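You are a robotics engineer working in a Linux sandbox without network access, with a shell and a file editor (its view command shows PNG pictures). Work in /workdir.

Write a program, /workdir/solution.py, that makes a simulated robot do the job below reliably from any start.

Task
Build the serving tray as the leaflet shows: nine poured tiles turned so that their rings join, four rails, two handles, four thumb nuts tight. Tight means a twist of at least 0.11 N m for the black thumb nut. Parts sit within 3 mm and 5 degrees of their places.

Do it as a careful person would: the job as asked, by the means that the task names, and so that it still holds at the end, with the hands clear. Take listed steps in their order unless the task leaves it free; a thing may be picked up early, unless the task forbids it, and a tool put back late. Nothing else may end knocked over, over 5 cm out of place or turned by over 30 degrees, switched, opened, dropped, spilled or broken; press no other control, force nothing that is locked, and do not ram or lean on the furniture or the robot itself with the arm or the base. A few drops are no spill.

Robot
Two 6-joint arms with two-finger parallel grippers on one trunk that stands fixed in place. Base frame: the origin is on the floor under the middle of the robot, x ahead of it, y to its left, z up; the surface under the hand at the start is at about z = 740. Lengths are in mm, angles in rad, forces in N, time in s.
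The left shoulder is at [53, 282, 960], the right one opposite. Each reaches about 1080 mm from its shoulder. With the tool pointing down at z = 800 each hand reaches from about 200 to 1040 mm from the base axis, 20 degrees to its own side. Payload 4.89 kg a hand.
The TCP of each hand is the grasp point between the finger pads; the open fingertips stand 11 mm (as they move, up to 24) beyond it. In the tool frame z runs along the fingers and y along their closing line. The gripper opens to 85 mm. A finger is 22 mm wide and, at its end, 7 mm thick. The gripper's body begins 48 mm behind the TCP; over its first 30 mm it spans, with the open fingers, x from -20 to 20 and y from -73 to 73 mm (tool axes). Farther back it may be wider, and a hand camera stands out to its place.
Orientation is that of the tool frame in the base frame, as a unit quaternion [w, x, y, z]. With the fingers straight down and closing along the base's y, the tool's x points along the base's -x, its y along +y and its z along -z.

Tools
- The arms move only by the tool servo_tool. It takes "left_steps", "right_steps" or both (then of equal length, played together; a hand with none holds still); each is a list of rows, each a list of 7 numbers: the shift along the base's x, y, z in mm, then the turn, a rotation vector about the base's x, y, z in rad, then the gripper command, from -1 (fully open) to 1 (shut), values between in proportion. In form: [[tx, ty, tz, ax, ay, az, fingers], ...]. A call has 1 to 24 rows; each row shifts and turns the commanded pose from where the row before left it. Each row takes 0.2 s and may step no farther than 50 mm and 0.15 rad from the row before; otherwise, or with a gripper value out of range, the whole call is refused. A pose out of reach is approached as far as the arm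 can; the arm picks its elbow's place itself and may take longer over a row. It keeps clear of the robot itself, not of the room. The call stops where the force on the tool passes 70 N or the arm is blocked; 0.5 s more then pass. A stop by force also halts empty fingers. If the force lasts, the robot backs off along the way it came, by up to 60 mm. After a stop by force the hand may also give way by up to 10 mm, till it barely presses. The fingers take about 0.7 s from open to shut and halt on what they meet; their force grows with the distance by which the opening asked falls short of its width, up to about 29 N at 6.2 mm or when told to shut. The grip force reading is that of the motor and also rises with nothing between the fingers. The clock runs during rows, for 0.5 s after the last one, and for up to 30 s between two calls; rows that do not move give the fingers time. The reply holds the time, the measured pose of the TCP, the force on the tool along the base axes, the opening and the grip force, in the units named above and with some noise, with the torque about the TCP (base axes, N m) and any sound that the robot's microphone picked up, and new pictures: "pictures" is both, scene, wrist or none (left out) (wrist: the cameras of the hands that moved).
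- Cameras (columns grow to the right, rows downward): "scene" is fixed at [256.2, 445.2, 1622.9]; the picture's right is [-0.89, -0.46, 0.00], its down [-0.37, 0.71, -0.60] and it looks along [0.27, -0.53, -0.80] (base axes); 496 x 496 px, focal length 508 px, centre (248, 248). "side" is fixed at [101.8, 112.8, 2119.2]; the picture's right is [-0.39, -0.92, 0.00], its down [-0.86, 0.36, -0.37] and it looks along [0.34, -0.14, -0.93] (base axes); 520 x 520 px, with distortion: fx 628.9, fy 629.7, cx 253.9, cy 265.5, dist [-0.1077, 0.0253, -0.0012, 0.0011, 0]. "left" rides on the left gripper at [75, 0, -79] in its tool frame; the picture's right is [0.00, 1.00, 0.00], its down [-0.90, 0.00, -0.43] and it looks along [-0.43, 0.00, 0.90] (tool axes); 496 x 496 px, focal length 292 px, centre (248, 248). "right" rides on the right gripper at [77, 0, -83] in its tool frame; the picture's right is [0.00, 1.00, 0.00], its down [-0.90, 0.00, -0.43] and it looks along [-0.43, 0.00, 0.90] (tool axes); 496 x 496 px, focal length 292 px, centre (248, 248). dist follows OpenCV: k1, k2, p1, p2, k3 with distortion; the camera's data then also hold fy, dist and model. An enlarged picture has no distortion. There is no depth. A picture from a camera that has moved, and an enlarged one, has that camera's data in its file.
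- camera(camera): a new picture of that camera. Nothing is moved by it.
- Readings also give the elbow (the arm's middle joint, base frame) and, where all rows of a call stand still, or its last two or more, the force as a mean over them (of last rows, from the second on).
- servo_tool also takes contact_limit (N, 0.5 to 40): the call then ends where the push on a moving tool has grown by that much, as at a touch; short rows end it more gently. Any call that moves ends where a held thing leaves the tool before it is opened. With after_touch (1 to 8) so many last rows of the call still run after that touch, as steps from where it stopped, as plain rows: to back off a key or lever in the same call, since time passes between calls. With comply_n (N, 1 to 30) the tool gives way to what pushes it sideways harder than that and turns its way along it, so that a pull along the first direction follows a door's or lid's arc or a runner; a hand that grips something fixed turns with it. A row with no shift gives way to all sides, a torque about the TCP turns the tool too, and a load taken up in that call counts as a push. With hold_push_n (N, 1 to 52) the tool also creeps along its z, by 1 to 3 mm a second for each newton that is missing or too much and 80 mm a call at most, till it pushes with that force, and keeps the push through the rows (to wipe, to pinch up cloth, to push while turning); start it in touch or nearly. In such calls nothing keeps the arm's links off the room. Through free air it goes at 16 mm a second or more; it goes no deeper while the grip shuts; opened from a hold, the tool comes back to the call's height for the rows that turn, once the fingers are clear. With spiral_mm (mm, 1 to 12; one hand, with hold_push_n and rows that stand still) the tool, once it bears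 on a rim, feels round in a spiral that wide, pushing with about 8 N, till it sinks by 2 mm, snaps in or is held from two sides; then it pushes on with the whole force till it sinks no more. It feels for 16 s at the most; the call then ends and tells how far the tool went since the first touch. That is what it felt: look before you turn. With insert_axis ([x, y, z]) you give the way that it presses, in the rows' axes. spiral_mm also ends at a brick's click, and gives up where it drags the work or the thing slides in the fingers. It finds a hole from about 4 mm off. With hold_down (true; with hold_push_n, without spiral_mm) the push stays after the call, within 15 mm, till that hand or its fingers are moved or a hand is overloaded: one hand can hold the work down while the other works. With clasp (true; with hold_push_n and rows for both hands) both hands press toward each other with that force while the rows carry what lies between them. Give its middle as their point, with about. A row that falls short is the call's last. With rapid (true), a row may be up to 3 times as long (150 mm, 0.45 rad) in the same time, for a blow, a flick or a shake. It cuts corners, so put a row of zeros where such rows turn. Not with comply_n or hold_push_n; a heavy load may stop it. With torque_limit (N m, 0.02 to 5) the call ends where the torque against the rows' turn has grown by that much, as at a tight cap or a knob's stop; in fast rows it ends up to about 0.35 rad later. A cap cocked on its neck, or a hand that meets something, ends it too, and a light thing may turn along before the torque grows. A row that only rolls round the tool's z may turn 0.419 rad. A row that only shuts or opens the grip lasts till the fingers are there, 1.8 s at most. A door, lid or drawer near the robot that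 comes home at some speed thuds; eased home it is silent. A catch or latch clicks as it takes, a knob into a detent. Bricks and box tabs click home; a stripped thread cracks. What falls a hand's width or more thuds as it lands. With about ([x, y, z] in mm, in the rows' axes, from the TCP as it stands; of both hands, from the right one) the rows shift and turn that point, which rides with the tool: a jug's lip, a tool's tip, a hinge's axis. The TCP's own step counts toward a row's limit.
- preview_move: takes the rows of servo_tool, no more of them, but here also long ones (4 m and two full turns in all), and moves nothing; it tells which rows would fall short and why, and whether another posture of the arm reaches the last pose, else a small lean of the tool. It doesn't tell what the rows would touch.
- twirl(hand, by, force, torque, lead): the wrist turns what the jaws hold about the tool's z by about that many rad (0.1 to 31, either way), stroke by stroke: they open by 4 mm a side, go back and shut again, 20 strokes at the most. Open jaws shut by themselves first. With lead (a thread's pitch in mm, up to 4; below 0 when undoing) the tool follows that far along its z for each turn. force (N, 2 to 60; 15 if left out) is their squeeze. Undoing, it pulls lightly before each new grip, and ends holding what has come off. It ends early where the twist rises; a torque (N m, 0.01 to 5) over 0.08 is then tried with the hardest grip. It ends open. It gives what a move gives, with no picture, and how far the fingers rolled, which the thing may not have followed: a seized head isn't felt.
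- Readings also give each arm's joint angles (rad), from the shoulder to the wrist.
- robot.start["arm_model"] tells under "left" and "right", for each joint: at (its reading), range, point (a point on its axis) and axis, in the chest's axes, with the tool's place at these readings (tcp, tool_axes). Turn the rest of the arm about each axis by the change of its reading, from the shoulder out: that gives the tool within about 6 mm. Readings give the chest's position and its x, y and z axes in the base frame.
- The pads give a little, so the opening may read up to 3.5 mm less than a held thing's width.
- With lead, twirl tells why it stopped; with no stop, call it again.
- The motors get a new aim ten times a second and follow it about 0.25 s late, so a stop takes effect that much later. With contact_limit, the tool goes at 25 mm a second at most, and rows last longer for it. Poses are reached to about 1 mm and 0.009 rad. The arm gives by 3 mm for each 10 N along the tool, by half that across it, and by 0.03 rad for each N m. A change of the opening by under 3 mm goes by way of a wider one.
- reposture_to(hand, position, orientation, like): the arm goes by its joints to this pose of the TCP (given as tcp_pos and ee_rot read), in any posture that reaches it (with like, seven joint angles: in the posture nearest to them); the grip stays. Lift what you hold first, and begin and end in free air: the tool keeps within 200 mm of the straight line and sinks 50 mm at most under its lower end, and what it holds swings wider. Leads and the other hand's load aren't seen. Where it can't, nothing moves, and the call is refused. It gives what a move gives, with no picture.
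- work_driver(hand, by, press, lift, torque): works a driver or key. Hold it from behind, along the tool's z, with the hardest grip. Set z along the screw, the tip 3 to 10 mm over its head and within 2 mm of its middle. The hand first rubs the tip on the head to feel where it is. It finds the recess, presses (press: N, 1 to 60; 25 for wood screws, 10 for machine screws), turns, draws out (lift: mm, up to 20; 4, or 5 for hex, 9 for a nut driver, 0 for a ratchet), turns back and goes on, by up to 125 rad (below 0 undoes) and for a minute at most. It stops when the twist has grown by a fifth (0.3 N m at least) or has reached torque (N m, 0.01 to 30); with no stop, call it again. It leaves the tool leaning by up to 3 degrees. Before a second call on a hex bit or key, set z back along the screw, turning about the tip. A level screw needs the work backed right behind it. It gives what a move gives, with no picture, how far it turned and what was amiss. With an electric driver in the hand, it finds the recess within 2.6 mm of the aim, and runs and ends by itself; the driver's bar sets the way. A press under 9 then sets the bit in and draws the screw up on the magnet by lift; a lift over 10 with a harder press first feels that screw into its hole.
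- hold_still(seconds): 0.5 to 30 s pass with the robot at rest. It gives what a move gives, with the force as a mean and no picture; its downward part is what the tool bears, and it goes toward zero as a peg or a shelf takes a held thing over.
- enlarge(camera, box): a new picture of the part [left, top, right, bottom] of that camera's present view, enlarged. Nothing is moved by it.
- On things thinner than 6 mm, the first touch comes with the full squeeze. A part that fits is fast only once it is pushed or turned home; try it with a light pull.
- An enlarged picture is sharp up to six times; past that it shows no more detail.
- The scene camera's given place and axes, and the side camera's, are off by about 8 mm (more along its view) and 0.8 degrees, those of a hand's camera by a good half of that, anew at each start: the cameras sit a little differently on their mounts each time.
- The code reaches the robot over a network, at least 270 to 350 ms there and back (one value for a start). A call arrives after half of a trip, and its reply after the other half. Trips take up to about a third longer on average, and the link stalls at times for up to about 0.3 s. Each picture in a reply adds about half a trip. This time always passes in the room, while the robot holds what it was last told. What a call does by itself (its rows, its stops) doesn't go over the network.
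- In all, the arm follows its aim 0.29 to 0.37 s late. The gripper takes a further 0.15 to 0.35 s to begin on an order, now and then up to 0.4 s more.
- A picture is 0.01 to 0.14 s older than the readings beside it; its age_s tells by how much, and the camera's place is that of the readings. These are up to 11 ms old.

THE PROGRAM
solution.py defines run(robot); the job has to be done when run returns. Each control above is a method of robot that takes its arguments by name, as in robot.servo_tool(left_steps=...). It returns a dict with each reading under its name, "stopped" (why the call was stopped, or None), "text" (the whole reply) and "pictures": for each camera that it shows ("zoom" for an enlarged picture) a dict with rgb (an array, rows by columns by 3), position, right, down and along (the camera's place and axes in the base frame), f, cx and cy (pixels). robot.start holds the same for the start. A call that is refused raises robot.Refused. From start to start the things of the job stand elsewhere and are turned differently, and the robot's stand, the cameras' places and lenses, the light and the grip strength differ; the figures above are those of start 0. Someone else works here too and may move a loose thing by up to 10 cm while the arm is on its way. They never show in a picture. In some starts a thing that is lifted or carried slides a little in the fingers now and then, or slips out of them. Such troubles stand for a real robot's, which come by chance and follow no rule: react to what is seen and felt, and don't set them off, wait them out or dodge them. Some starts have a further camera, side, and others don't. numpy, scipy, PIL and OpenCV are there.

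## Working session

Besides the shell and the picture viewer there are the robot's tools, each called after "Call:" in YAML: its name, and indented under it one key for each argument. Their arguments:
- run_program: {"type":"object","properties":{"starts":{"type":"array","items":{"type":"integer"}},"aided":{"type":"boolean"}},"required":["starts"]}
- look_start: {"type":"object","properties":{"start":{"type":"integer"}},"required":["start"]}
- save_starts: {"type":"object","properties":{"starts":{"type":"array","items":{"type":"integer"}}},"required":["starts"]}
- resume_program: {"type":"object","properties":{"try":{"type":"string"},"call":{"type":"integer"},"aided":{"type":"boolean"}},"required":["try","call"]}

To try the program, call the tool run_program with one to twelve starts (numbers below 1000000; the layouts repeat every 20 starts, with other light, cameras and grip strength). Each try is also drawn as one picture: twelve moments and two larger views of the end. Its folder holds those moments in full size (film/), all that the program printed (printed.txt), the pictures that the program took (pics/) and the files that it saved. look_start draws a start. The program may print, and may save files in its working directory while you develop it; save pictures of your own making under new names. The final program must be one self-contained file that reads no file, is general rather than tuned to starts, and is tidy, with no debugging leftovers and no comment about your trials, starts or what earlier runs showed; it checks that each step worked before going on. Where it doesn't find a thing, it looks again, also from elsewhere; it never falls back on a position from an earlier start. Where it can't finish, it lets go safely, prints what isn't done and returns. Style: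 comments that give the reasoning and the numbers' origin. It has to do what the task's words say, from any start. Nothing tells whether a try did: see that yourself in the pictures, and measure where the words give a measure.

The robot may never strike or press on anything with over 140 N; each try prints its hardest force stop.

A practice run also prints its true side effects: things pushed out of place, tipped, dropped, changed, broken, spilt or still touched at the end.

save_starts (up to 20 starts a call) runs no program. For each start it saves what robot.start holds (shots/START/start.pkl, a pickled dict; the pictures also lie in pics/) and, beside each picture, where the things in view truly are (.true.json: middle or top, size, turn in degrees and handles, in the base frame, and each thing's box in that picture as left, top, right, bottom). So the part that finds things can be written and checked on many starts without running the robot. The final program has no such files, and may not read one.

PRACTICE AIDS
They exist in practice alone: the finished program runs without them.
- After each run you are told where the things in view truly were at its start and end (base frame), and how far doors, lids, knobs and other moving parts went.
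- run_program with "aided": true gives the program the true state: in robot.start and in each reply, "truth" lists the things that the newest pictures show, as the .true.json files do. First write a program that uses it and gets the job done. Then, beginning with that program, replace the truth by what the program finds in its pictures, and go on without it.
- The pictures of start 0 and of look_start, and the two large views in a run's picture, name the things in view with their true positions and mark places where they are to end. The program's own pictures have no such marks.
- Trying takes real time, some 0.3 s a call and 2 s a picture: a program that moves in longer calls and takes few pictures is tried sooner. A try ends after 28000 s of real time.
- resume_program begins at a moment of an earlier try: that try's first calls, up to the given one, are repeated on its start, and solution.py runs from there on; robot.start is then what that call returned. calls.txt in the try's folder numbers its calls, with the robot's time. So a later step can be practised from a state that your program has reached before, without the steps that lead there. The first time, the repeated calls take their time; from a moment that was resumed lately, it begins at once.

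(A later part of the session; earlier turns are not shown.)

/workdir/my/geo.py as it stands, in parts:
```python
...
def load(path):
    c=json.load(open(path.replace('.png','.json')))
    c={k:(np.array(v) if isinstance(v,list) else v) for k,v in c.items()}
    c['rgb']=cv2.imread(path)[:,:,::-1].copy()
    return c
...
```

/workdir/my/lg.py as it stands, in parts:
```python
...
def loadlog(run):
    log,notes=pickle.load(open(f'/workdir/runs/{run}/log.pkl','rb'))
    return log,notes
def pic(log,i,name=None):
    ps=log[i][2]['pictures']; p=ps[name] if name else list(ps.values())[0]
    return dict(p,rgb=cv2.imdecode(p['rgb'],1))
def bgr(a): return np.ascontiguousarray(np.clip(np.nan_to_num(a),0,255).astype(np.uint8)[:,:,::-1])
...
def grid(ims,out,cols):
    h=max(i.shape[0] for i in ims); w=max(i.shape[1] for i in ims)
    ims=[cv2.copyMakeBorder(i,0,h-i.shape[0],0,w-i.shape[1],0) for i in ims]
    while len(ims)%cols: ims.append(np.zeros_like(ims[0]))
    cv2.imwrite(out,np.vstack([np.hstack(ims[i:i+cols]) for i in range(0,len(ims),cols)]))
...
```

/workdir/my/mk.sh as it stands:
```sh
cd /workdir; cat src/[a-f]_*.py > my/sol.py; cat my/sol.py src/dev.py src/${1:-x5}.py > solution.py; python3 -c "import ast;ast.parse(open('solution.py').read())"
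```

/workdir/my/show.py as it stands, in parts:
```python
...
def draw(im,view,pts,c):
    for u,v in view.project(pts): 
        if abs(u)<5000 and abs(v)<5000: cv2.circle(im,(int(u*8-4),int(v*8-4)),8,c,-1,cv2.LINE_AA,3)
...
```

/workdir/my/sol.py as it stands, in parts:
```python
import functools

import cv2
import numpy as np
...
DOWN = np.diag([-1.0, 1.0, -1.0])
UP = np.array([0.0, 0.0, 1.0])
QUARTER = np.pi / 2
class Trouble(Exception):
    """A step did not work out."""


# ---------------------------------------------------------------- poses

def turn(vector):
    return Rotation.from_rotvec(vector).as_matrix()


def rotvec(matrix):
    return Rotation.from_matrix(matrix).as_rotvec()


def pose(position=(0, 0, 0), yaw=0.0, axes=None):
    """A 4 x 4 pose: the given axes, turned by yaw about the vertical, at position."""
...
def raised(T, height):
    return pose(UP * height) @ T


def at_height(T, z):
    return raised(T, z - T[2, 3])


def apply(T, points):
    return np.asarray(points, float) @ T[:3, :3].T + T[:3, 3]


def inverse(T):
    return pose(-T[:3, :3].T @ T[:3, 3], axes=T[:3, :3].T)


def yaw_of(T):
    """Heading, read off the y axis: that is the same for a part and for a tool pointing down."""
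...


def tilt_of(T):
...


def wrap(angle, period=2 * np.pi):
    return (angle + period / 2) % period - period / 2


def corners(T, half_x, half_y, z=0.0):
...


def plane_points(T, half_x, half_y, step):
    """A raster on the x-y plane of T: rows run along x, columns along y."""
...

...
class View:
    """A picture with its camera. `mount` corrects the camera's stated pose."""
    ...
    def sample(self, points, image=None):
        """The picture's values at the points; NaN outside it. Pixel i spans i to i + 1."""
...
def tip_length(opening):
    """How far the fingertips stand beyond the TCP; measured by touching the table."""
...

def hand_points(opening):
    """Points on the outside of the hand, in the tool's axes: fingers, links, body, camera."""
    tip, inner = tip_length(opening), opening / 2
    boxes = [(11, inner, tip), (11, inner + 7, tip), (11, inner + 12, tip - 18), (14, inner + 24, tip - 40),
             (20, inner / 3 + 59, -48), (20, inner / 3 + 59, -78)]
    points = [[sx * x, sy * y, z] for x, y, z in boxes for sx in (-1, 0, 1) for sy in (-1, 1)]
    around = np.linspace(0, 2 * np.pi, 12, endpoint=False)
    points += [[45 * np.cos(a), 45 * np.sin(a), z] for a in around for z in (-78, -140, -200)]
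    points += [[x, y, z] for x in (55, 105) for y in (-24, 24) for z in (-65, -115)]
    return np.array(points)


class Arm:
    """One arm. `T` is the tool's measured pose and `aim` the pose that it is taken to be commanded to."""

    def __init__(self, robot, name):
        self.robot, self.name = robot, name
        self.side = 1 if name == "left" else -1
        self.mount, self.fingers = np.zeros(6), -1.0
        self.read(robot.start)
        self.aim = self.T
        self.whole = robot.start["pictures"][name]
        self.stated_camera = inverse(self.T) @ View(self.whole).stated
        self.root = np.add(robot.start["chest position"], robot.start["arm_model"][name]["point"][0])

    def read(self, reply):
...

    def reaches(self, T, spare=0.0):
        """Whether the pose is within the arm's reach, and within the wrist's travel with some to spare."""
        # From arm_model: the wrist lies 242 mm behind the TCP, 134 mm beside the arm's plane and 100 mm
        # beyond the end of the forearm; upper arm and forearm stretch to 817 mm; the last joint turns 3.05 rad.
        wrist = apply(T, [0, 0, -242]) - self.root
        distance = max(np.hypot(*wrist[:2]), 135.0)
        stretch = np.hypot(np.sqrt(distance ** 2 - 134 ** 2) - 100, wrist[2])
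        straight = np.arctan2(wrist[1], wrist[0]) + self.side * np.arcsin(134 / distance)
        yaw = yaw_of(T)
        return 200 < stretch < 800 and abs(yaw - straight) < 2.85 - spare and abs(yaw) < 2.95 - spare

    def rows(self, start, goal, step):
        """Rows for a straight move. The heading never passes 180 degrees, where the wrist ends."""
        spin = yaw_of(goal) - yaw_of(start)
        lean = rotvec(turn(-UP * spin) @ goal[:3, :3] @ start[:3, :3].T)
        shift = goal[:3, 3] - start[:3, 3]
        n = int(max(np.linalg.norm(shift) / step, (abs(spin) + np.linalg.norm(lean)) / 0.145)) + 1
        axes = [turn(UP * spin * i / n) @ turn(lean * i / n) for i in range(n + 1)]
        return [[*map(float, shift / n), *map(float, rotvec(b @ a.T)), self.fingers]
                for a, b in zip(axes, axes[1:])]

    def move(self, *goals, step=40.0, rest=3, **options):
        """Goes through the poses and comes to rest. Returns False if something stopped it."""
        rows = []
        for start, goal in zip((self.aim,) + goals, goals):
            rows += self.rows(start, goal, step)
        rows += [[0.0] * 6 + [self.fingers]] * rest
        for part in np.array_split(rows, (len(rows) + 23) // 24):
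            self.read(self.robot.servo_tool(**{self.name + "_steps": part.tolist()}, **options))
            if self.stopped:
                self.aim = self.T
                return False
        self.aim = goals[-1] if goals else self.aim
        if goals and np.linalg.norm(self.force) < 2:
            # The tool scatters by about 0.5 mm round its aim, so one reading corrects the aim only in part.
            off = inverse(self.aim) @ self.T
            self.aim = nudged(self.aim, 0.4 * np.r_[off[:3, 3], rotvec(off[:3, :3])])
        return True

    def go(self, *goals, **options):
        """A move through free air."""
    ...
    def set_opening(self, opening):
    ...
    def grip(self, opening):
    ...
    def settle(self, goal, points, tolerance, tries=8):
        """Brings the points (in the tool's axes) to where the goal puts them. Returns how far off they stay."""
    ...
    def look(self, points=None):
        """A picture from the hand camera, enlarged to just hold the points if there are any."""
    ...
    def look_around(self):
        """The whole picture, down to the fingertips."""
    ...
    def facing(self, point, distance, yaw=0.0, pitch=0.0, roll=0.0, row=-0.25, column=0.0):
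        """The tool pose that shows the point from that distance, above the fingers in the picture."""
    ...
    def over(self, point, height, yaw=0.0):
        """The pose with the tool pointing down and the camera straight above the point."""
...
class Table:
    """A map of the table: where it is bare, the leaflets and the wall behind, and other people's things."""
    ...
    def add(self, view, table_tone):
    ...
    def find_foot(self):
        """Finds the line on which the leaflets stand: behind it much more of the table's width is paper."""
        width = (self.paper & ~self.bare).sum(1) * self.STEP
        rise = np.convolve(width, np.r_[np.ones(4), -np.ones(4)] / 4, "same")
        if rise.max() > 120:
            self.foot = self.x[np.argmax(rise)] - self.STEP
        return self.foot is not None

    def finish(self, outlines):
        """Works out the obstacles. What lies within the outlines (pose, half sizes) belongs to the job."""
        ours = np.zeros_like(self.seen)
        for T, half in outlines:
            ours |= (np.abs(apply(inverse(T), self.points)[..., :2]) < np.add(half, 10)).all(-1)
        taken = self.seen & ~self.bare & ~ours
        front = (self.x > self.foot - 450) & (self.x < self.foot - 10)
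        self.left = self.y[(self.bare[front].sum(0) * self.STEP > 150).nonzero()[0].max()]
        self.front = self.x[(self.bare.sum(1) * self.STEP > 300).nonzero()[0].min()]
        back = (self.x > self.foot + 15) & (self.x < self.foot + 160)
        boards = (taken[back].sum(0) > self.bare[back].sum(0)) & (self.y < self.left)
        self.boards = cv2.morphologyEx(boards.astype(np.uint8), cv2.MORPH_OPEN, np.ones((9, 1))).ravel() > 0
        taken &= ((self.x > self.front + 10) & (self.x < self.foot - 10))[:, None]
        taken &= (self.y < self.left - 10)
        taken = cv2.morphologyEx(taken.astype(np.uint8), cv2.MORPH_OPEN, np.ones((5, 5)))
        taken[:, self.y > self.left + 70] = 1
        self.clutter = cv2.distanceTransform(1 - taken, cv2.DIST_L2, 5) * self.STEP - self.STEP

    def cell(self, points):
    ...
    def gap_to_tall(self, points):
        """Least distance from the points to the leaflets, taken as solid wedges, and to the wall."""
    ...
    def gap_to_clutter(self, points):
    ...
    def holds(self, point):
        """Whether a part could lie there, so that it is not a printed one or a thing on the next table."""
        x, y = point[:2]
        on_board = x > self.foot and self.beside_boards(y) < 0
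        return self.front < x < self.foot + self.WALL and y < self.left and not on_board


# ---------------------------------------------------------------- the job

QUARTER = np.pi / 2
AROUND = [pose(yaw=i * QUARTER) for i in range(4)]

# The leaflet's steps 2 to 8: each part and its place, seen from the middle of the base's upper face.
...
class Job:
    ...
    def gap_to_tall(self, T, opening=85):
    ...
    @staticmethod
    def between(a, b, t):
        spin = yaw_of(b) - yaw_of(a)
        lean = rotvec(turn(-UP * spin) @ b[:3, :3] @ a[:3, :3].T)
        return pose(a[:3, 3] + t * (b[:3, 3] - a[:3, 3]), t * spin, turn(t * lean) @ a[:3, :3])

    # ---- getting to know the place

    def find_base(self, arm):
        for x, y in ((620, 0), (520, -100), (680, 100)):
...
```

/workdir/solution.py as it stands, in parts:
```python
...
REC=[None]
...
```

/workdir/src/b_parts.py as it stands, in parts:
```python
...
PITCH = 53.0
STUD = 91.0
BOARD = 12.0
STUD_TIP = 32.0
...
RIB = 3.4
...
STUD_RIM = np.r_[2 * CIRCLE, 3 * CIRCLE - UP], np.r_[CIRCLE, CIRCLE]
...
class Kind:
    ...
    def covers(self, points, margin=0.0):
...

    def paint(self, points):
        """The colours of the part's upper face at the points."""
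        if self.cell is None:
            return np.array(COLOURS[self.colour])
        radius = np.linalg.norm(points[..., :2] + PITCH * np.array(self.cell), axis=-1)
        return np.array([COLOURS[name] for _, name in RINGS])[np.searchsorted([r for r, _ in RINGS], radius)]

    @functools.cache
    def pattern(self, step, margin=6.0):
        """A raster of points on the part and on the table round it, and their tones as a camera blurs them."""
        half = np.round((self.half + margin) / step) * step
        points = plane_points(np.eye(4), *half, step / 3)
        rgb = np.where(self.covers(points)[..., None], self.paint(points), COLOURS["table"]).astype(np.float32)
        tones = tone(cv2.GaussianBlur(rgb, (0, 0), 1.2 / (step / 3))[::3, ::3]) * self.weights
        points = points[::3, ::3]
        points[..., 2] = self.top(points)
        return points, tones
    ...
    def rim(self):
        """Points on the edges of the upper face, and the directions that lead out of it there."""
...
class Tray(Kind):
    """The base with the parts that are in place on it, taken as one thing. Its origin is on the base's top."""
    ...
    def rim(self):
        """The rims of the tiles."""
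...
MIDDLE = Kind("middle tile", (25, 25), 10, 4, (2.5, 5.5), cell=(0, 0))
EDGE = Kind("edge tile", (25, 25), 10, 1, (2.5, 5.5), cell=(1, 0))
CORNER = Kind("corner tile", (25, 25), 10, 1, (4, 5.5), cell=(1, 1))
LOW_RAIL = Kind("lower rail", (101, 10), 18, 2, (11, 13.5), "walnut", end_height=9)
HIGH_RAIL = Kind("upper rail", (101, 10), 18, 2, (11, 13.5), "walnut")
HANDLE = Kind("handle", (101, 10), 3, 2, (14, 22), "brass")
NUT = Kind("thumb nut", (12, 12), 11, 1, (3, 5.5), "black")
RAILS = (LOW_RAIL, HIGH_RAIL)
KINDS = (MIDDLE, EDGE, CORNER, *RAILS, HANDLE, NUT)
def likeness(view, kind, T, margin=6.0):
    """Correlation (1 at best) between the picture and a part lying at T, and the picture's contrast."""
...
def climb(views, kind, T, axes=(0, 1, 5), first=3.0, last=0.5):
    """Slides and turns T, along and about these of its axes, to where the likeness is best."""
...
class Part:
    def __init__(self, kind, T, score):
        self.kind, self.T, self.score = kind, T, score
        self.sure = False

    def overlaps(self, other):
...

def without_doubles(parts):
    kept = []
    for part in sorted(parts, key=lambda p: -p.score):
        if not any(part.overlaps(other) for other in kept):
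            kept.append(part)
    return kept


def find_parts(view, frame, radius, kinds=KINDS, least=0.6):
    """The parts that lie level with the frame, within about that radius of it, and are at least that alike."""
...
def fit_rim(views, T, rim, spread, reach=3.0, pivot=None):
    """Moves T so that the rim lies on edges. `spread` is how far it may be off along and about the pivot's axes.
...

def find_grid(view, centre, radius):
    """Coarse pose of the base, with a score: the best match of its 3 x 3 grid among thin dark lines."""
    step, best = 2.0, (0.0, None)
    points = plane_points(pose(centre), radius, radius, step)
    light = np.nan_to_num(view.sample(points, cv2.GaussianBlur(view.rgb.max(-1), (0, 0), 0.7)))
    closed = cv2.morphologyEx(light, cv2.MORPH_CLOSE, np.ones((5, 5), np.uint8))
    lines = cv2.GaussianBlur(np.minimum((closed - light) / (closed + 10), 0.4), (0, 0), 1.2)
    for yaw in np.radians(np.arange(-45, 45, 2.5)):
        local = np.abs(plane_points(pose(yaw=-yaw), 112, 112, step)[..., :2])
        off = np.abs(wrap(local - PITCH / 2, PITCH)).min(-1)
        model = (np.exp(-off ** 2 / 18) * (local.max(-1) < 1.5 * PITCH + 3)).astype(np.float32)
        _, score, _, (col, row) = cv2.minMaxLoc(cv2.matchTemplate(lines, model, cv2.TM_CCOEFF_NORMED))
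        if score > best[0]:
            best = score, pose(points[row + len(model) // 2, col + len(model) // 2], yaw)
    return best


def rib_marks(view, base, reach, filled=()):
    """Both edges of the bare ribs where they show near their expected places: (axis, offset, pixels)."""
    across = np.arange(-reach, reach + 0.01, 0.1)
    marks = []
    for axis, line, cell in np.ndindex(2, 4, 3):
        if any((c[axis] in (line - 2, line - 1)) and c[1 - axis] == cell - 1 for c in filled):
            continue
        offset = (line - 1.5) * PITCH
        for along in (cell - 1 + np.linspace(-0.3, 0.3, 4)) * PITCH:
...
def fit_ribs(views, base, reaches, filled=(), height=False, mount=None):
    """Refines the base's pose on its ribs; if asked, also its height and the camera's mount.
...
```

```bash
cd /workdir && python3 - <<'E'
s=open('src/b_parts.py').read()
a=s.index('def find_grid('); b=s.index('def rib_marks(')
s=s[:a]+s[b:]
open('src/b_parts.py','w').write(s)

s=open('src/a_core.py').read()
s=s.replace('''def wrap(angle''','''def between(a, b, t):
    """The pose at the share t of the way from a to b. The heading never passes 180 degrees, where the wrist ends."""
    spin = yaw_of(b) - yaw_of(a)
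    lean = rotvec(turn(-UP * spin) @ b[:3, :3] @ a[:3, :3].T)
    return pose(a[:3, 3] + t * (b[:3, 3] - a[:3, 3]), t * spin, turn(t * lean) @ a[:3, :3])


def wrap(angle''')
a=s.index('    def rows(self'); b=s.index('    def move(self')
s=s[:a]+'''    def rows(self, start, goal, step):
        """Rows for a straight move, of that many mm and a little under 0.15 rad at most."""
        angle = 20 * np.linalg.norm(rotvec(between(start, goal, 0.05)[:3, :3] @ start[:3, :3].T))
        n = int(max(np.linalg.norm((goal - start)[:3, 3]) / step, angle / 0.14)) + 1
        path = [between(start, goal, i / n) for i in range(n + 1)]
        return [[*(b - a)[:3, 3], *rotvec(b[:3, :3] @ a[:3, :3].T), self.fingers] for a, b in zip(path, path[1:])]

'''+s[b:]
s=s.replace('''        self.mount, self.fingers = np.zeros(6), -1.0
''','''        self.mount, self.fingers = np.zeros(6), -1.0
        self.load = self.held = None
''')
s=s.replace('''    """One arm. `T` is the tool's measured pose and `aim` the pose that it is taken to be commanded to."""''',
'''    """One arm. `T` is the tool's measured pose and `aim` the pose that it is taken to be commanded to.

    `load` is the part in its fingers, and `held` that part's pose in the tool's axes.
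    """''')
s=s.replace("for x, y, z in boxes for sx in (-1, 0, 1) for sy","for x, y, z in boxes for sx in (-1, -0.5, 0, 0.5, 1) for sy")
s=s.replace("def hand_points(opening):","@functools.cache\ndef hand_points(opening):")
s=s.replace('''        return 200 < stretch < 800 and abs(yaw - straight) < 2.85 - spare and abs(yaw) < 2.95 - spare''',
'''        # The other hand waits 470 mm to its own side, and both are 146 mm wide.
        return (200 < stretch < 800 and abs(yaw - straight) < 2.85 and abs(yaw) < 2.95
                and self.side * T[1, 3] > -260)''').replace('def reaches(self, T, spare=0.0):','def reaches(self, T):')
open('src/a_core.py','w').write(s)

s=open('src/c_table.py').read()
s=s.replace('''        width = (self.paper & ~self.bare).sum(1) * self.STEP
''','''        self.left = self.y[(self.bare.sum(0) * self.STEP > 150).nonzero()[0].max()]
        width = (self.paper & ~self.bare)[:, self.y < self.left].sum(1) * self.STEP
''')
s=s.replace('''        front = (self.x > self.foot - 450) & (self.x < self.foot - 10)
        self.left = self.y[(self.bare[front].sum(0) * self.STEP > 150).nonzero()[0].max()]
''','')
s=s.replace('''        return self.front < x < self.foot + self.WALL and y < self.left and not on_board''',
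'''        return self.front < x < self.foot + self.WALL and y < self.left and not on_board

    def is_free(self, points, margin):
        """Whether the points lie on table that was seen, that far from its edges and from other people's things."""
        x, y = points[:, 0], points[:, 1]
        return (self.front + margin < x.min() and x.max() < self.foot - margin and y.max() < self.left - margin
                and map_coordinates(self.seen, self.cell(points), order=0).all()
                and self.gap_to_clutter(points) > margin)''')
open('src/c_table.py','w').write(s)
E
cat > src/d_job.py <<'E'


# ---------------------------------------------------------------- the workplace

AROUND = [pose(yaw=i * QUARTER) for i in range(4)]

# The leaflet's steps: each part and its place, seen from the middle of the base's upper face.
STEPS = ([(MIDDLE, pose())]
         + [(EDGE, R @ pose([PITCH, 0, 0])) for R in AROUND]
         + [(CORNER, R @ pose([PITCH, PITCH, 0])) for R in AROUND]
         + [(LOW_RAIL, pose([s * STUD, 0, 0], QUARTER)) for s in (1, -1)]
         + [(HIGH_RAIL, pose([0, s * STUD, 0])) for s in (-1, 1)]
         + [(HANDLE, pose([0, s * STUD, 18])) for s in (-1, 1)]
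         + [(NUT, R @ pose([STUD, STUD, 21])) for R in AROUND])


def spread(kind, along, across, height, roll, pitch, yaw):
    """How far a part may be off; the turns are given as the way (mm) that its edges go."""
    return np.array([along, across, height, roll / kind.half[1], pitch / kind.half[0], yaw / kind.half[0]])


def alike(kind):
    return RAILS if kind in RAILS else (kind,)


def box_gaps(points, T, half, height):
    """How far each point is beside, and how far above, a box that stands on T."""
    local = apply(inverse(T), points)
    return np.linalg.norm(np.maximum(np.abs(local[:, :2]) - half, 0), axis=1), local[:, 2] - height


class Workplace:
    """What is known of the table, the tray and the loose parts, and how the arms get about among them."""

    def __init__(self, robot):
        self.robot = robot
        self.arms = (Arm(robot, "left"), Arm(robot, "right"))
        self.base = self.table = self.active = None
        self.tray, self.loose, self.todo = Tray(), [], list(STEPS)

    # ---- moving about

    def park(self, arm):
        arm.set_opening(85)
        self.travel(arm, pose([420, arm.side * 470, 960], axes=DOWN))

    def use(self, arm):
        """Only one arm is over the work at a time."""
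        if self.active not in (None, arm):
            self.park(self.active)
        self.active = arm

    def obstacles(self, but=None):
        """Boxes (pose, half sizes, height) for the loose parts and for the tray as far as it is built."""
        boxes = [(self.base, (101, 101), 0)]
        boxes += [(self.base @ R @ pose([STUD, STUD, 0]), (3, 3), STUD_TIP) for R in AROUND]
        placed = [Part(kind, self.base @ slot) for kind, slot in self.tray.done]
        for part in self.loose + placed:
            if part is not but:
                boxes.append((part.T, part.kind.half, part.kind.height))
                boxes += [(part.T, (50, 5), HANDLE.tall)] * (part.kind is HANDLE)
        return boxes

    def route(self, arm, goal, level):
        """Up to the level and across, round the front of the leaflets if they are in the way."""
        ends = [at_height(T, max(T[2, 3], level)) for T in (arm.aim, goal)]
        if self.table is None or self.table.foot is None:
            return ends
        points = hand_points(round(max(arm.width, 42.5 * (1 - arm.fingers))))
        if arm.load:
            points = np.r_[points, corners(arm.held, *arm.load.kind.half)]
        gaps = [self.table.gap_to_tall(apply(between(*ends, t), points)) for t in np.linspace(0, 1, 25)]
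        if min(gaps) > min(15, gaps[0] - 1, gaps[-1] - 1):
            return ends
        return [ends[0], *[pose([min(0, self.table.foot - 120 - T[0, 3]), 0, 0]) @ T for T in ends], ends[1]]

    def travel(self, arm, goal):
        """Moves the empty hand, with its fingertips some 100 mm above the table."""
        arm.go(*self.route(arm, goal, (740 if self.table is None else self.table.z) + 120), goal)

    def viewpoint(self, arm, point, distance, pitch=0.15, roll=0.0):
        """A pose from which the camera faces the point, leaning back from the leaflets as far as needed."""
        for less in (0, 0.15, 0.3, 0.45, 0.6):
            T = arm.facing(point, distance, pitch=pitch - less, roll=roll)
            if arm.reaches(T) and self.table.gap_to_tall(apply(T, hand_points(85))) > 15:
                return T
        return None

    def face(self, point, distance, **angles):
        """Brings a hand camera to face the point, and returns its arm."""
        for arm in sorted(self.arms, key=lambda a: a is not self.active):
            T = self.viewpoint(arm, point, distance, **angles)
            if T is not None:
                self.use(arm)
                self.travel(arm, T)
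                return arm
        raise Trouble(f"no camera can get a view of {point.round()}")

    # ---- getting to know the place

    def find_base(self, arm, near):
        """Coarse pose of the base. A find counts only in the middle of the picture, where all of it shows."""
        for shift in ((0, 0), (70, 0), (-90, 0), (0, 150), (0, -150)):
            frame = pose([*shift, 0]) @ near
            for _ in range(3):
                self.travel(arm, arm.facing(frame[:3, 3], 380, pitch=0.1, row=-0.35))
                found = find_parts(arm.look_around(), frame, 300, [self.tray], 0.3)
                if not found:
                    break
                way, frame = np.linalg.norm((found[0].T - frame)[:2, 3]), found[0].T
                if way < 25 and found[0].score > 0.45:
                    return frame
        raise Trouble("the base is not to be found")

    def calibrate(self, arm):
        """Finds how the camera really sits on the hand, from nine views of the base's ribs, far and near."""
        self.use(arm)
        base = pose([640, 30, 740 + BOARD]) if self.base is None else self.base
        for attempt in range(3):
            if attempt or self.base is None:
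                base = self.find_base(arm, base)
            views = []
            for yaw, pitch, roll, distance, column in (
                    (0, 0, 0, 260, -0.42), (-60, 25, 0, 230, 0), (0, 5, 20, 240, 0),
                    (0, 0, 0, 260, 0.42), (60, -15, 0, 250, 0), (30, 25, -15, 220, 0)):
                angles = np.radians([yaw * arm.side, pitch, roll * arm.side])
                self.travel(arm, arm.facing(base[:3, 3], distance, *angles, column=column * arm.side))
                views.append(arm.look(corners(base, 88, 88)))
                if len(views) == 1:
                    base = fit_ribs(views, base, (18, 8, 4), height=True)[0]
            base, mount, good = fit_ribs(views, base, (16, 8, 4), height=True, mount=arm.mount)
            if good < 8:
                continue
            for yaw in (1.2, 0, -1.2):
                arm.go(pose(base[:3, 3] + 65 * UP, yaw * arm.side, DOWN) @ pose([-25, 0, 0]))
                views.append(arm.look_around())
            base, mount, good = fit_ribs(views, base, (4, 4), height=True, mount=mount)
            if good >= 6:
                self.base, arm.mount = base, mount
                return
        raise Trouble(f"the {arm.name} camera could not be calibrated")

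    def sweep(self, arm, shift=0.0):
        """Yields views of this arm's half of the table from 390 mm above it, front to back, and their middles."""
        self.use(arm)
        arm.set_opening(85)
        x, y = 310 + shift, self.base[1, 3] + (230 if arm.side > 0 else -290) + shift * arm.side
        while x < 950:
            self.travel(arm, arm.over(np.array([x, y, self.table.z]), 390))
            yield arm.look_around(), pose([x + 80, y, self.table.z])
            last = 999 if self.table.foot is None else self.table.foot - 25
            if x > last - 20:
                return
            x = min(x + 118, last)

    def prepare(self):
        """Calibrates both hand cameras, maps the table and takes stock of the parts."""
        self.park(self.arms[1])
        found = []
        for arm in self.arms:
            self.calibrate(arm)
            self.table = self.table or Table(self.base[2, 3] - BOARD)
            table_tone = None
            for view, frame in self.sweep(arm):
                if table_tone is None:
                    front = plane_points(pose([-150, 0, -BOARD]) @ self.base, 100, 200, 4)
                    table_tone = np.nanmedian(view.sample(front, view.tones), axis=(0, 1))
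                self.table.add(view, table_tone)
                found += find_parts(view, frame, 330, least=0.7)
                if frame[0, 3] > 700:
                    self.table.find_foot()
        if self.table.foot is None:
            raise Trouble("the leaflet, which the arms must keep clear of, is not to be found")
        self.take_stock(found)

    def take_stock(self, found):
        found = [p for p in without_doubles(found) if not self.tray.covers(apply(inverse(self.base), p.T[:3, 3]))]
        self.table.finish([(self.base, self.tray.half)] + [(p.T, p.kind.half) for p in found])
        for part in found:
            if self.table.holds(part.T[:3, 3]) and self.lacks(part.kind):
                self.loose.append(part)
        self.table.finish([(self.base, self.tray.half)] + [(p.T, p.kind.half) for p in self.loose])

    def lacks(self, kind):
        return sum(k in alike(kind) for k, _ in self.todo) > sum(p.kind in alike(kind) for p in self.loose)

    # ---- keeping track

    def look_at_base(self, tray):
        """Measures where the base is now, given what is on it: it slides easily. Returns the picture."""
        for _ in range(3):
            arm = self.face(self.base[:3, 3], 240)
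            view = arm.look(corners(self.base, 112, 112, 10))
            score, base = climb([view], tray, self.base, first=4.0, last=1.0)
            if score > 0.5 and np.linalg.norm((base - self.base)[:2, 3]) < 15:
                if len(tray.cells) < 9:
                    base, _, good = fit_ribs([view], base, (5, 4), tray.cells)
                    if good >= 3:
                        self.base = base
                        return view
                if tray.cells:
                    base, good = fit_rim([view], base, tray.rim(), spread(tray, 1, 1, 0.01, 0.01, 0.01, 1), 2.0)
                    if good > 0.5:
                        self.base = base
                        return view
            self.base = self.find_base(arm, self.base)
        raise Trouble("the base cannot be measured")

    def look_at_studs(self, arm, slot, places):
        """Corrects the base's pose by the studs at these places along the slot, each seen from straight above."""
        pairs = []
        for place in places:
            tip = at_height(self.base @ slot @ pose([place, 0, 0]), self.base[2, 3] + STUD_TIP)
            self.travel(arm, arm.over(tip[:3, 3], 160))
            seen, good = fit_rim([arm.look(corners(tip, 12, 12))], tip, STUD_RIM, np.r_[1, 1, [1e-4] * 4], 2.0)
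            if good < 0.5:
                raise Trouble("a stud does not show where it should")
            pairs.append((tip[:3, 3], seen[:3, 3]))
        expected, seen = np.swapaxes(pairs, 0, 1)
        spin = np.subtract(*(np.arctan2(*(p[-1] - p[0])[1::-1]) for p in (seen, expected)))
        self.base = pose(seen.mean(0), spin) @ pose(-expected.mean(0)) @ self.base

    def examine(self, part):
        """Measures a part that may lie askew or on something, from three sides. Returns whether it is there."""
        views, point = [], apply(part.T, UP * part.kind.height)
        for pitch, roll in ((0.15, -0.3), (0.15, 0.3), (-0.25, 0.0)):
            arm = self.face(point, 260 if part.kind.long else 200, pitch=pitch, roll=roll)
            views.append(arm.look(corners(part.T, *(part.kind.half + 25), part.kind.height)))
        fits = []
        for kind in alike(part.kind):
            score, T = climb(views, kind, part.T, range(6) if kind.cell else (0, 1, 2, 4, 5), 6.0)
            T, good = fit_rim(views, T, kind.rim(), spread(kind, 2, 2, 2, 1.5, 2, 2), 4.0)
            fits.append((good, score, kind, T))
        good, part.score, part.kind, part.T = max(fits, key=lambda fit: fit[0])
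        if part.T[2, 3] < self.table.z + 1.5 and tilt_of(part.T) < 0.07:
            part.T = pose([*part.T[:2, 3], self.table.z], yaw_of(part.T))
        return good > 0.6 and part.score > 0.4

    def views_round(self, point):
        """Yields views of the table and their middles: first round the point, then all over."""
        for shift in ((0, 0), (90, 0), (-110, 0)):
            frame = pose([min(point[0] + shift[0], self.table.foot), point[1] + shift[1], self.table.z])
            yield self.face(frame[:3, 3], 350).look_around(), frame
        for arm in sorted(self.arms, key=lambda a: -a.side * point[1]):
            yield from self.sweep(arm, 55)

    def search(self, kind, point):
        """Looks for a part that has been moved or has fallen, beginning round the point."""
        false = []
        for view, frame in self.views_round(point):
            self.loose = [p for p in self.loose if not is_gone(view, p)]
            found = find_parts(view, frame, 300)
            found += find_parts(view, frame, 300, alike(kind), 0.4)
            for part in without_doubles(found):
                known = self.loose + false + [Part(k, self.base @ slot) for k, slot in self.tray.done]
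                if (self.lacks(part.kind) and self.table.holds(part.T[:3, 3])
                        and not any(part.is_same(other) for other in known)):
                    false.append(Part(part.kind, part.T))
                    if self.examine(part) and not any(part.is_same(other) for other in known):
                        self.loose.append(part)
                    if not self.lacks(kind):
                        return
        raise Trouble(f"a {kind.name} is not to be found")
E
cat > src/e_job.py <<'E'


# ---------------------------------------------------------------- the job

class Grasp:
    """A way to take a part: the tool's pose in the part's axes, and the opening with which it comes down."""

    def __init__(self, kind, angle, tips, play):
        self.T = pose([0, 0, tips + tip_length(kind.width)], angle, DOWN)
        self.angle, self.tips = angle, tips
        self.opening = kind.width + 2 * play + 4 * (kind is HANDLE)


class Job(Workplace):

    # ---- planning

    def room(self, T, opening, but=None):
        """Room (mm) round the hand at that pose. Room below counts fourfold: the way down is felt."""
        points = apply(T, hand_points(opening))
        gaps = [box_gaps(points, *box) for box in self.obstacles(but)]
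        return min(self.table.gap_to_tall(points) - 6, self.table.gap_to_clutter(points),
                   *(np.maximum(beside, 4 * above - 3).min() for beside, above in gaps))

    def grasps(self, arm, part):
        """The best feasible grasp, with its cost, for each heading from which the part can be taken."""
        kind = part.kind
        count = 12 if kind is NUT else 2 if kind.long else 4
        for angle in np.arange(count) * 2 * np.pi / count:
            options = []
            for tips, play in itertools.product(kind.tips, (6, 3)):
                grasp = Grasp(kind, angle, tips, play)
                T = part.T @ grasp.T
                if arm.reaches(T) and arm.reaches(raised(T, 60)):
                    room = self.room(T, grasp.opening, part)
                    if room > 0.5 and apply(T, hand_points(kind.width))[:, 2].min() > self.table.z + 1.5:
                        cost = 12 / min(room, play, 6) + (tips - kind.tips[0]) / 2 + 15 / min(room + 3, 15)
                        options.append((cost + abs(yaw_of(T)) + part.failures, grasp))
            if options:
                yield min(options, key=lambda option: option[0])

    def can_put(self, arm, T, opening):
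        return (arm.reaches(T) and arm.reaches(raised(T, 50))
                and self.table.gap_to_tall(apply(T, hand_points(opening))) > 8)

    def under_fingers(self, T):
        """The height of what the fingertips come down on, for the tool at T in the base's axes."""
        cells = [tuple(np.round(apply(T, [0, side * PITCH, 0])[:2] / PITCH).astype(int)) for side in (-1, 1)]
        return EDGE.height if any(cell in self.tray.cells for cell in cells) else RIB

    def ways_in(self, arm, kind, grasp):
        """The places that the arm can fill with that grasp: (cost, step, the part's pose there)."""
        count = 12 if kind is NUT else kind.turns
        for step in (step for step in self.todo if step[0] is kind):
            for spin in np.arange(count) * 2 * np.pi / count:
                slot = step[1] @ pose(yaw=spin)
                T = self.base @ slot @ grasp.T
                if self.can_put(arm, T, grasp.opening):
                    yield abs(yaw_of(T)) + (self.under_fingers(slot @ grasp.T) / 2 if kind.cell else 0), step, slot

    def candidates(self, kind):
        """The loose parts that may be of that kind: the sort of a rail is sure only after a close look."""
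        return [p for p in self.loose if p.kind is kind or (p.kind in alike(kind) and not p.sure)]

    def plan(self, kind, parts):
        """The best (arm, part, grasp, step, slot) that takes one of the parts to a place, or None."""
        plans = []
        for arm, part in itertools.product(self.arms, parts):
            for cost, grasp in self.grasps(arm, part):
                cost += (arm is not self.active) + 20 * (part.kind is not kind)
                for more, step, slot in self.ways_in(arm, kind, grasp):
                    way = np.linalg.norm((self.base @ slot - part.T)[:2, 3]) / 300
                    plans.append((cost + more + way, arm, part, grasp, step, slot))
        return min(plans, key=lambda plan: plan[0])[1:] if plans else None

    def spots(self, arm, part, tool):
        """Free places on the table, nearest first, where the arm can put the part that it holds so."""
        kind, boxes = part.kind, self.obstacles(part)
        places = plane_points(pose([*part.T[:2, 3], self.table.z]), 600, 600, 30).reshape(-1, 3)
        outline = plane_points(np.eye(4), *kind.half, 10).reshape(-1, 3)
        for place in places[np.argsort(np.linalg.norm(places - part.T[:3, 3], axis=1))]:
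            if self.table.is_free(place[None], 30):
                for spin in (0, 1, -1, 2, -2, 3, -3, 4):
                    T = pose(place, yaw_of(part.T) + spin * np.pi / 4)
                    points = apply(T, outline)
                    if (self.table.is_free(points, 30) and all(box_gaps(points, *b)[0].min() > 22 for b in boxes)
                            and self.can_put(arm, T @ tool, kind.width + 12)):
                        yield T

    def make_way(self, kind):
        """Moves a part to where it can be taken to its place, or else moves a neighbour that hems it in."""
        wanted = self.candidates(kind)

        def distance(part):
            points = plane_points(part.T, *part.kind.half, 5).reshape(-1, 3)
            return min(box_gaps(points, p.T, p.kind.half, 0)[0].min() for p in wanted)

        for part in wanted + sorted((p for p in self.loose if p not in wanted and distance(p) < 20), key=distance):
            options = [(cost, arm, grasp) for arm in self.arms for cost, grasp in self.grasps(arm, part)]
            for _, arm, grasp in sorted(options, key=lambda option: option[0]):
                self.loose.remove(part)
                spot = next((T for T in itertools.islice(self.spots(arm, part, grasp.T), 0, 600, 7)
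                             if part not in wanted or self.plan(kind, [Part(kind, T)])), None)
                self.loose.append(part)
                if spot is not None:
                    self.use(arm)
                    self.pick(arm, part, grasp, alike(part.kind))
                    return self.put_down(arm, [spot])
        raise Trouble(f"no {kind.name} can be brought to its place")

    # ---- taking, carrying and putting down

    def pick(self, arm, part, grasp, sorts):
        """Takes the part, after a close look from just above it, if it is of one of these sorts."""
        kind = part.kind
        part.failures += 1
        arm.set_opening(grasp.opening)
        clear = max(kind.tall - grasp.tips, 0) + 6
        self.travel(arm, raised(part.T @ grasp.T, max(clear + 10, 38 - grasp.tips)))
        view = arm.look(corners(part.T, *(kind.half + 12), kind.height))
        fits = [(*fit_rim([view], part.T, sort.rim(), spread(sort, 2.5, 2.5, 0.01, 0.01, 0.01, 1.7), 6.0), sort)
                for sort in alike(kind)]
        T, good, sort = max(fits, key=lambda fit: fit[1])
        if good < 0.6 or (not kind.long and likeness(view, kind, T, 0.0 if kind.cell else 6.0)[0] < 0.5):
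            self.loose.remove(part)
            raise Lost(part, f"a {kind.name} is not where it was")
        part.kind, part.T, part.sure = sort, T, True
        if sort not in sorts:
            raise Trouble(f"that is a {sort.name}")
        tool = T @ grasp.T
        arm.go(tool @ pose([0, 0, -clear]), rest=2)
        if grasp.opening < kind.width + 10 or self.room(tool, grasp.opening, part) < 2.5:
            arm.settle(tool @ pose([0, 0, -clear]), corners(np.eye(4), 11, kind.width / 2), 0.6)
        if not arm.move(tool, step=5, contact_limit=4) and (inverse(tool) @ arm.T)[2, 3] < -2:
            raise Trouble(f"the fingers met something beside a {kind.name}")
        arm.grip(0)
        if abs(arm.width - kind.width) > 3:
            raise Trouble(f"the fingers did not shut on the {kind.name} squarely")
        self.loose.remove(part)
        # The fingers centre the part and square it up; only along them it stays where it was.
        x, _, z = apply(inverse(arm.T), T[:3, 3])
        arm.load, arm.held = part, pose([x, 0, z], axes=inverse(grasp.T)[:3, :3])

    def carry(self, arm, target):
        """Carries the load gently to that pose, 15 mm above whatever lies along its way."""
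        goal = target @ inverse(arm.held)
        outline = plane_points(arm.held, *arm.load.kind.half, 10).reshape(-1, 3)
        hang = max(T[2, 3] - apply(T, outline)[:, 2].min() for T in (arm.aim, goal))
        path = self.route(arm, goal, self.table.z + 35 + hang)
        swept = np.concatenate([apply(between(a, b, t), outline)
                                for a, b in zip(path, path[1:]) for t in np.linspace(0, 1, 40)])
        tops = [corners(T, *half, height)[:, 2].max() for T, half, height in self.obstacles()
                if box_gaps(swept, T, half, height)[0].min() < 15]
        tops += [self.table.z + Table.CLUTTER * (self.table.gap_to_clutter(swept * [1, 1, 0]) < 15)]
        arm.go(*[at_height(T, max(T[2, 3], max(tops) + 15 + hang)) for T in path], goal, step=25)

    def check_hold(self, arm):
        """Measures how the load sits in the fingers. It counts as having slid only if that fits clearly better."""
        kind, T = arm.load.kind, arm.T @ arm.held
        if arm.width < kind.width - 4:
            raise Trouble(f"the {kind.name} is no longer in the fingers")
        view = arm.look(corners(T, *(kind.half + 10), kind.height))
        pivot = arm.T @ pose([0, 0, tip_length(kind.width) - 4])
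        roll = 0.3 if kind is HANDLE else 0.03
        stayed = fit_rim([view], T, kind.rim(), spread(kind, 0.6, 0.4, 0.4, roll, 0.3, 0.1), 2.0, pivot)
        slid = fit_rim([view], T, kind.rim(), spread(kind, 3, 0.4, 2.5, roll, 3, 0.1), 7.0, pivot)
        T, good = slid if slid[1] > stayed[1] + 0.1 else stayed
        if good < 0.5:
            raise Trouble(f"the {kind.name} sits askew in the fingers")
        arm.held = inverse(arm.T) @ T

    def let_go(self, arm):
        arm.grip(arm.load.kind.width + 8)
        arm.load = None

    def put_down(self, arm, spots):
        """Puts the load on the first of these places on the table that it gets down to."""
        part = arm.load
        for spot in itertools.islice(spots, 0, 60, 20):
            self.carry(arm, raised(spot, 18))
            goal = spot @ inverse(arm.held)
            arm.move(raised(goal, -2), step=4, contact_limit=3)
            if arm.T[2, 3] < goal[2, 3] + 9:
                part.T = spot
                self.let_go(arm)
                self.loose.append(part)
                return
        raise Trouble(f"there is no room to put the {part.kind.name} down")

    # ---- fitting the parts

    def line_up(self, arm, slot, height):
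        """Brings the load to that height above its place. Returns the tool's pose for the place itself."""
        kind = arm.load.kind
        self.carry(arm, raised(self.base @ slot, height + 12))
        self.check_hold(arm)
        goal = self.base @ slot @ inverse(arm.held)
        keys = corners(arm.held, STUD, 0) if kind.long else corners(arm.held, *kind.half * 0.8)
        arm.go(raised(goal, height), rest=2)
        arm.settle(raised(goal, height), keys, 0.5)
        return goal

    def lay_tile(self, arm, slot):
        """Lowers the tile till it, or the fingertips, bear on something, and lets it go."""
        floor = max(self.under_fingers(slot @ inverse(arm.held)) - arm.held[2, 3] + tip_length(50), 0)
        goal = self.line_up(arm, slot, max(floor, RIB) + 2)
        arm.move(raised(goal, floor - 2), step=2, contact_limit=3)
        if arm.stopped and "left the tool" in arm.stopped:
            raise Trouble("the tile slipped out")
        self.let_go(arm)

    def slip_on(self, arm, slot):
        """Lowers a rail or handle over its two studs and all the way down, so that it cannot jam halfway."""
        kind = arm.load.kind
        entry = STUD_TIP - slot[2, 3] - 9 * (kind is HIGH_RAIL)
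        for _ in range(3):
            goal = self.line_up(arm, slot, entry + 1.5)
            for depth, force in ((entry - 4, 6), (-1.5, 6), (-1.5, 12)):
                arm.move(at_height(arm.aim, goal[2, 3] + depth), step=3, contact_limit=force)
                height = arm.T[2, 3] - goal[2, 3]
                if height > entry - 2.5 or height < 1.0:
                    break
            if height < 2:
                return self.let_go(arm)
            arm.go(at_height(arm.aim, goal[2, 3] + entry + 8), step=5)
        raise Trouble(f"the {kind.name} does not go over its studs")

    def screw_on(self, arm, slot):
        entry = STUD_TIP - slot[2, 3]
        goal = self.line_up(arm, slot, entry + 1.5)
        arm.move(raised(goal, entry - 4), step=1, contact_limit=3)
        if not arm.stopped:
            raise Trouble("the nut does not meet its stud")
        arm.load = None
        for _ in range(6):
            reply = arm.read(self.robot.twirl(hand=arm.name, by=12.57, force=15, torque=0.18, lead=2.0))
            arm.aim = arm.T
            arm.set_opening(arm.width)
            T = at_height(self.base @ slot, arm.T[2, 3] - 27)
            fit_rim([arm.look(corners(T, 22, 22, 5))], T, NUT.rim(), spread(NUT, 1, 1, 3, 0.01, 0.01, 0.01), 4.0)
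            if arm.stopped:
                break

    def misfit(self, kind, slot, T):
        """How far (mm) the part's corners are from their places, sideways and in height."""
        off = corners(inverse(self.base @ slot) @ T, *kind.half) - corners(np.eye(4), *kind.half)
        return np.linalg.norm(off[:, :2], axis=1).max(), np.abs(off[:, 2]).max()

    def inspect(self, arm, step, slot):
        """Checks from near and from above that the part is in its place, and counts the step as done."""
        kind, tray = step[0], Tray([*self.tray.done, step])
        arm.go(raised(arm.aim, 15))
        views = [arm.look(corners(self.base @ slot, *(kind.half + 8), kind.height)), self.look_at_base(tray)]
        T, good = fit_rim(views, self.base @ slot, kind.rim(), spread(kind, 1, 1, 1, 0.5, 1, 1))
        aside, high = self.misfit(kind, slot, T)
        self.tray = tray
        self.todo = [other for other in self.todo if other is not step]

    # ---- the whole

    def fit_next(self):
        kind = self.todo[0][0]
        if self.lacks(kind):
            self.search(kind, self.base[:3, 3])
        plan = self.plan(kind, self.candidates(kind))
        if plan is None:
            return self.make_way(kind)
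        arm, part, grasp, step, slot = plan
        if arm is not self.active or not self.tray.done:
            self.use(arm)
            self.look_at_base(self.tray)
            self.use(arm)
        if not kind.cell:
            self.look_at_studs(arm, slot, [0] if kind is NUT else [-STUD, STUD])
        self.pick(arm, part, grasp, [kind])
        (self.lay_tile if kind.cell else self.screw_on if kind is NUT else self.slip_on)(arm, slot)
        self.inspect(arm, step, slot)

    def recover(self, trouble):
        """Gets back to a known state: the hand empty and clear, and the base and all parts located."""
        arm, lost = self.active, trouble.part if isinstance(trouble, Lost) else None
        if arm.load:
            arm.move()
            if arm.width < arm.load.kind.width - 4:
                lost, arm.load = arm.load, None
                lost.T = arm.T @ arm.held
            else:
                self.put_down(arm, self.spots(arm, arm.load, inverse(arm.held)))
        elif arm.fingers > 0.9 and arm.width > 3:
            arm.grip(min(arm.width + 8, 85))
        arm.go(at_height(arm.aim, max(arm.aim[2, 3], self.table.z + 120)))
        arm.set_opening(85)
        self.look_at_base(self.tray)
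        if lost:
            self.search(lost.kind, lost.T[:3, 3])

    def build(self):
        trouble, setbacks = None, 0
        while self.todo:
            try:
                if trouble:
                    self.recover(trouble)
                trouble = None
                self.fit_next()
            except Trouble as new:
                print(f"Setback: {new}.")
                trouble, setbacks = new, setbacks + 1
                if setbacks > 12:
                    raise

    def leave(self):
        for arm in self.arms:
            if arm.load:
                self.put_down(arm, self.spots(arm, arm.load, inverse(arm.held)))
            self.park(arm)
E
python3 - <<'E'
s=open('/workdir/src/a_core.py').read()
s=s.replace('import functools\n','import functools\nimport itertools\n')
s=s.replace('''    """A step did not work out."""
''','''    """A step did not work out."""


class Lost(Trouble):
    """A part is not where it was."""

    def __init__(self, part, text):
        super().__init__(text)
        self.part = part
''')
open('/workdir/src/a_core.py','w').write(s)
s=open('/workdir/src/b_parts.py').read()
s=s.replace('''    def __init__(self, kind, T, score):
        self.kind, self.T, self.score = kind, T, score
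        self.sure = False
''','''    def __init__(self, kind, T, score=0.0):
        self.kind, self.T, self.score = kind, T, score
        self.sure, self.failures = False, 0

    def is_same(self, other):
        """Whether the two look alike and lie alike."""
        off = inverse(other.T) @ self.T
        return (self.kind.colour == other.kind.colour and self.kind.cell == other.kind.cell
                and abs(off[0, 3]) < 0.3 * self.kind.half[0] + 5 and abs(off[1, 3]) < 10
                and (self.kind is NUT or abs(wrap(yaw_of(off), 2 * np.pi / self.kind.turns)) < 0.25))
''')
s=s.replace('''def without_doubles(''','''def is_gone(view, part):
    """Whether the view shows the part's place, but not the part."""
    points = corners(part.T, *(part.kind.half + 10))
    return np.isfinite(view.sample(points)).all() and likeness(view, part.kind, part.T)[0] < 0.3


def without_doubles(''')
open('/workdir/src/b_parts.py','w').write(s)
E
cat > src/dev.py <<'E'

import pickle, time, traceback, sys
np.set_printoptions(precision=2, suppress=True, linewidth=200)
class Recorder:
    def __init__(s, robot):
        s._r=robot; s.start=robot.start; s.Refused=robot.Refused; s.log=[('start',{},robot.start)]; s.t=0
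    def __getattr__(s, name):
        f=getattr(s._r,name)
        def call(**kw):
            r=f(**kw); s.log.append((name,kw,r)); s.t=r.get('time_s',s.t)
            for p in r.get('pictures',{}).values(): p['index']=len(s.log)-1
            if name=='twirl': h=kw['hand']; say('    twirl',kw['by'],'->',r[h+'_tcp_pos'],r[h+'_grip_width'],r[h+'_moment'],r['text'].split('chest axes')[1].split('\n',1)[1].replace('\n','; '))
            return r
        return call
    def save(s):
        out=[]
        for n,kw,r in s.log:
            r=dict(r); r['pictures']={k:dict(v,rgb=cv2.imencode('.jpg',v['rgb'],[cv2.IMWRITE_JPEG_QUALITY,97,cv2.IMWRITE_JPEG_SAMPLING_FACTOR,cv2.IMWRITE_JPEG_SAMPLING_FACTOR_444])[1]) for k,v in r.get('pictures',{}).items()}
            out.append((n,kw,r))
        pickle.dump((out,NOTES),open('log.pkl','wb'))
NOTES=[]; REC=[None]; JOB=[None]
def say(*w): print(f'[{len(REC[0].log)-1} {REC[0].t:.0f}s]',*w)
def d6(A,B):
    d=inverse(A)@B; return f'{d[:3,3].round(1)} {np.degrees(rotvec(d[:3,:3])).round(1)}'
def wrapit(owner,name,after=None,before=None):
    f=owner[name] if isinstance(owner,dict) else getattr(owner,name)
    def g(*a,**k):
        caller=sys._getframe(1)
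        while caller.f_code.co_name.startswith('<'): caller=caller.f_back
        c=caller.f_code.co_name
        b=before(c,*a,**k) if before else None
        r=f(*a,**k)
        if after: after(c,b,r,*a,**k)
        return r
    if isinstance(owner,dict): owner[name]=g
    else: setattr(owner,name,g)
def _vi(c,b,r,s,picture,mount=np.zeros(6)): s.index=picture.get('index',0); s.mount=np.array(mount)
wrapit(View,'__init__',_vi)
def _fr(c,b,r,views,T,rim,spread,reach=3.0,pivot=None):
    kind=next((k.name for k in KINDS if k.rim() is rim),'stud' if rim is STUD_RIM else 'tray')
    NOTES.append(dict(tag=c,kind=kind,views=[(v.index,v.mount) for v in views],T0=T,T=r[0],good=r[1],spread=spread,reach=reach,pivot=pivot))
    say('    rim',c,kind,d6(T,r[0]) if pivot is None else d6(pivot,r[0]@inverse(T)@pivot),f'g{r[1]:.2f}',f'like {likeness(views[0],KIND_[kind],r[0],0. if KIND_[kind].cell else 6.)[0]:.2f}' if kind in KIND_ and c!='check_hold' else '')
KIND_={k.name:k for k in KINDS}
wrapit(globals(),'fit_rim',_fr)
def _cl(c,b,r,views,kind,T,*a,**k):
    if c!='find_parts': say('    climb',c,kind.name,d6(T,r[1]),f'{r[0]:.2f}')
wrapit(globals(),'climb',_cl)
def _rb(c,b,r,views,base,*a,**k):
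    say('    ribs',c,len(views),d6(base,r[0]),'n',r[2],(r[1]*[1,1,1,1e3,1e3,1e3]).round(2) if 'mount' in k else '')
wrapit(globals(),'fit_ribs',_rb)
def _mv(c,b,r,arm,*goals,**k):
    if ('contact_limit' in k or not r or 'hold_push_n' in k) and goals: say('    move',c,'free' if r else 'STOP '+arm.stopped[12:75],'off',(arm.T-goals[-1])[:3,3].round(1),'F',arm.force,'M',arm.moment,'w',arm.width)
wrapit(Arm,'move',_mv)
wrapit(Arm,'settle',lambda c,b,r,*a,**k: say('    settled',round(r,2),'calls',len(REC[0].log)-b),lambda c,*a,**k: len(REC[0].log))
wrapit(Job,'pick',lambda c,b,r,s,arm,*a: say('    picked w',arm.width,arm.held[:3,3]),lambda c,s,arm,part,g,*a: say('PICK',part.kind.name,arm.name,part.T[:3,3].round(),'yaw',round(np.degrees(yaw_of(part.T@g.T))),'tilt',round(np.degrees(tilt_of(part.T))),'tips',g.tips,'open',g.opening,'room',round(s.room(part.T@g.T,g.opening,part),1)))
wrapit(Job,'line_up',None,lambda c,s,arm,slot,h: say('  line_up',slot[:3,3].round(),'yaw',round(np.degrees(yaw_of(s.base@slot@inverse(arm.held)))),'h',round(h,1)))
wrapit(Job,'misfit',lambda c,b,r,*a: say('    misfit',np.round(r,1)))
for n_ in ('search','examine','make_way','put_down','recover','find_base'):
    wrapit(Job,n_,(lambda c,b,r,s,*a: say('  examined',r,a[0].kind.name,a[0].T[:3,3].round(1),'tilt',round(np.degrees(tilt_of(a[0].T))))) if n_=='examine' else None,lambda c,s,*a,n_=n_: say(' ',n_.upper()))
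def _ts(c,b,r,s,found):
    NOTES.append(dict(tag='prepared',index=len(REC[0].log)-1,base=s.base,mounts=[a.mount for a in s.arms],loose=[(p.kind.name,p.T,p.score) for p in s.loose],table=dict(vars(s.table),points=None)))
    say('STOCK base',s.base[:3,3],round(np.degrees(yaw_of(s.base)),1),'foot',s.table.foot,{k.name:[round(float(p.score),2) for p in s.loose if p.kind is k] for k in KINDS})
wrapit(Job,'take_stock',_ts)
def run(robot):
    rec=REC[0]=Recorder(robot)
    try: experiment(rec)
    except Exception: print(traceback.format_exc())
    finally: rec.save()
E
cat > src/x5.py <<'E'
def experiment(robot):
    job=JOB[0]=Job(robot)
    job.prepare()
    if SKIP_TILES: job.todo=job.todo[9:]
    job.build()
    job.leave()
    say('DONE')
SKIP_TILES=False
E
sed 's/SKIP_TILES=False/SKIP_TILES=True/' src/x5.py > src/x8.py; sh my/mk.sh x8; python3 -c "import solution"; python3 -m pyflakes my/sol.py 2>&1 | head
```

```text
python3.13: No module named pyflakes
```

```bash
cd /workdir/my && cat > t2.py <<'E'
from show import *
np.set_printoptions(legacy='1.25')
log,notes=loadlog('011_start41'); ims=[]
for n in notes:
    v=View(pic(log,n[2]),n[5]) if n[0] in('stud','hover') else None
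    if n[0]=='stud':
        T,g=fit_rim([v],n[6],STUD_RIM,np.r_[1,1,[1e-4]*4],2.0); print(n[2],n[3],(T-n[6])[:2,3],round(g,2))
        im=bgr(v.rgb); draw(im,v,apply(T,STUD_RIM[0]),(0,255,0)); ims.append(cv2.resize(im[148:348,148:348],(200,200)))
    if n[0]=='hover' and 'rail' in n[3]:
        print(n[2],n[3],[round(fit_rim([v],n[6],k.rim(),spread(k,2.5,2.5,.01,.01,.01,1.7),6.)[1],2) for k in RAILS])
grid(ims,'o.png',8)
E
python3 t2.py
```

```text
195 lower rail [0.4  0.15] 0.88
197 lower rail [0.37 0.2 ] 0.92
199 lower rail [0.89, 0.71]
215 lower rail [-0.08  0.57] 0.84
217 lower rail [0.53 0.75] 0.89
219 lower rail [0.84, 0.69]
235 upper rail [-0.11  0.24] 0.77
237 upper rail [0.07 0.49] 0.81
239 upper rail [0.74, 0.99]
254 upper rail [-0.04  0.41] 0.69
256 upper rail [0.01 0.31] 0.67
258 upper rail [0.75, 1.0]
271 handle [-0.01  0.16] 0.66
273 handle [-0.11  0.41] 0.75
291 handle [0.11 0.26] 0.81
293 handle [0.17 0.22] 0.78
312 thumb nut [0.12 0.34] 0.94
333 thumb nut [ 0.02 -1.19] 0.45
359 thumb nut [0.62 0.31] 0.28
375 thumb nut [-2.03  0.79] 0.31
```

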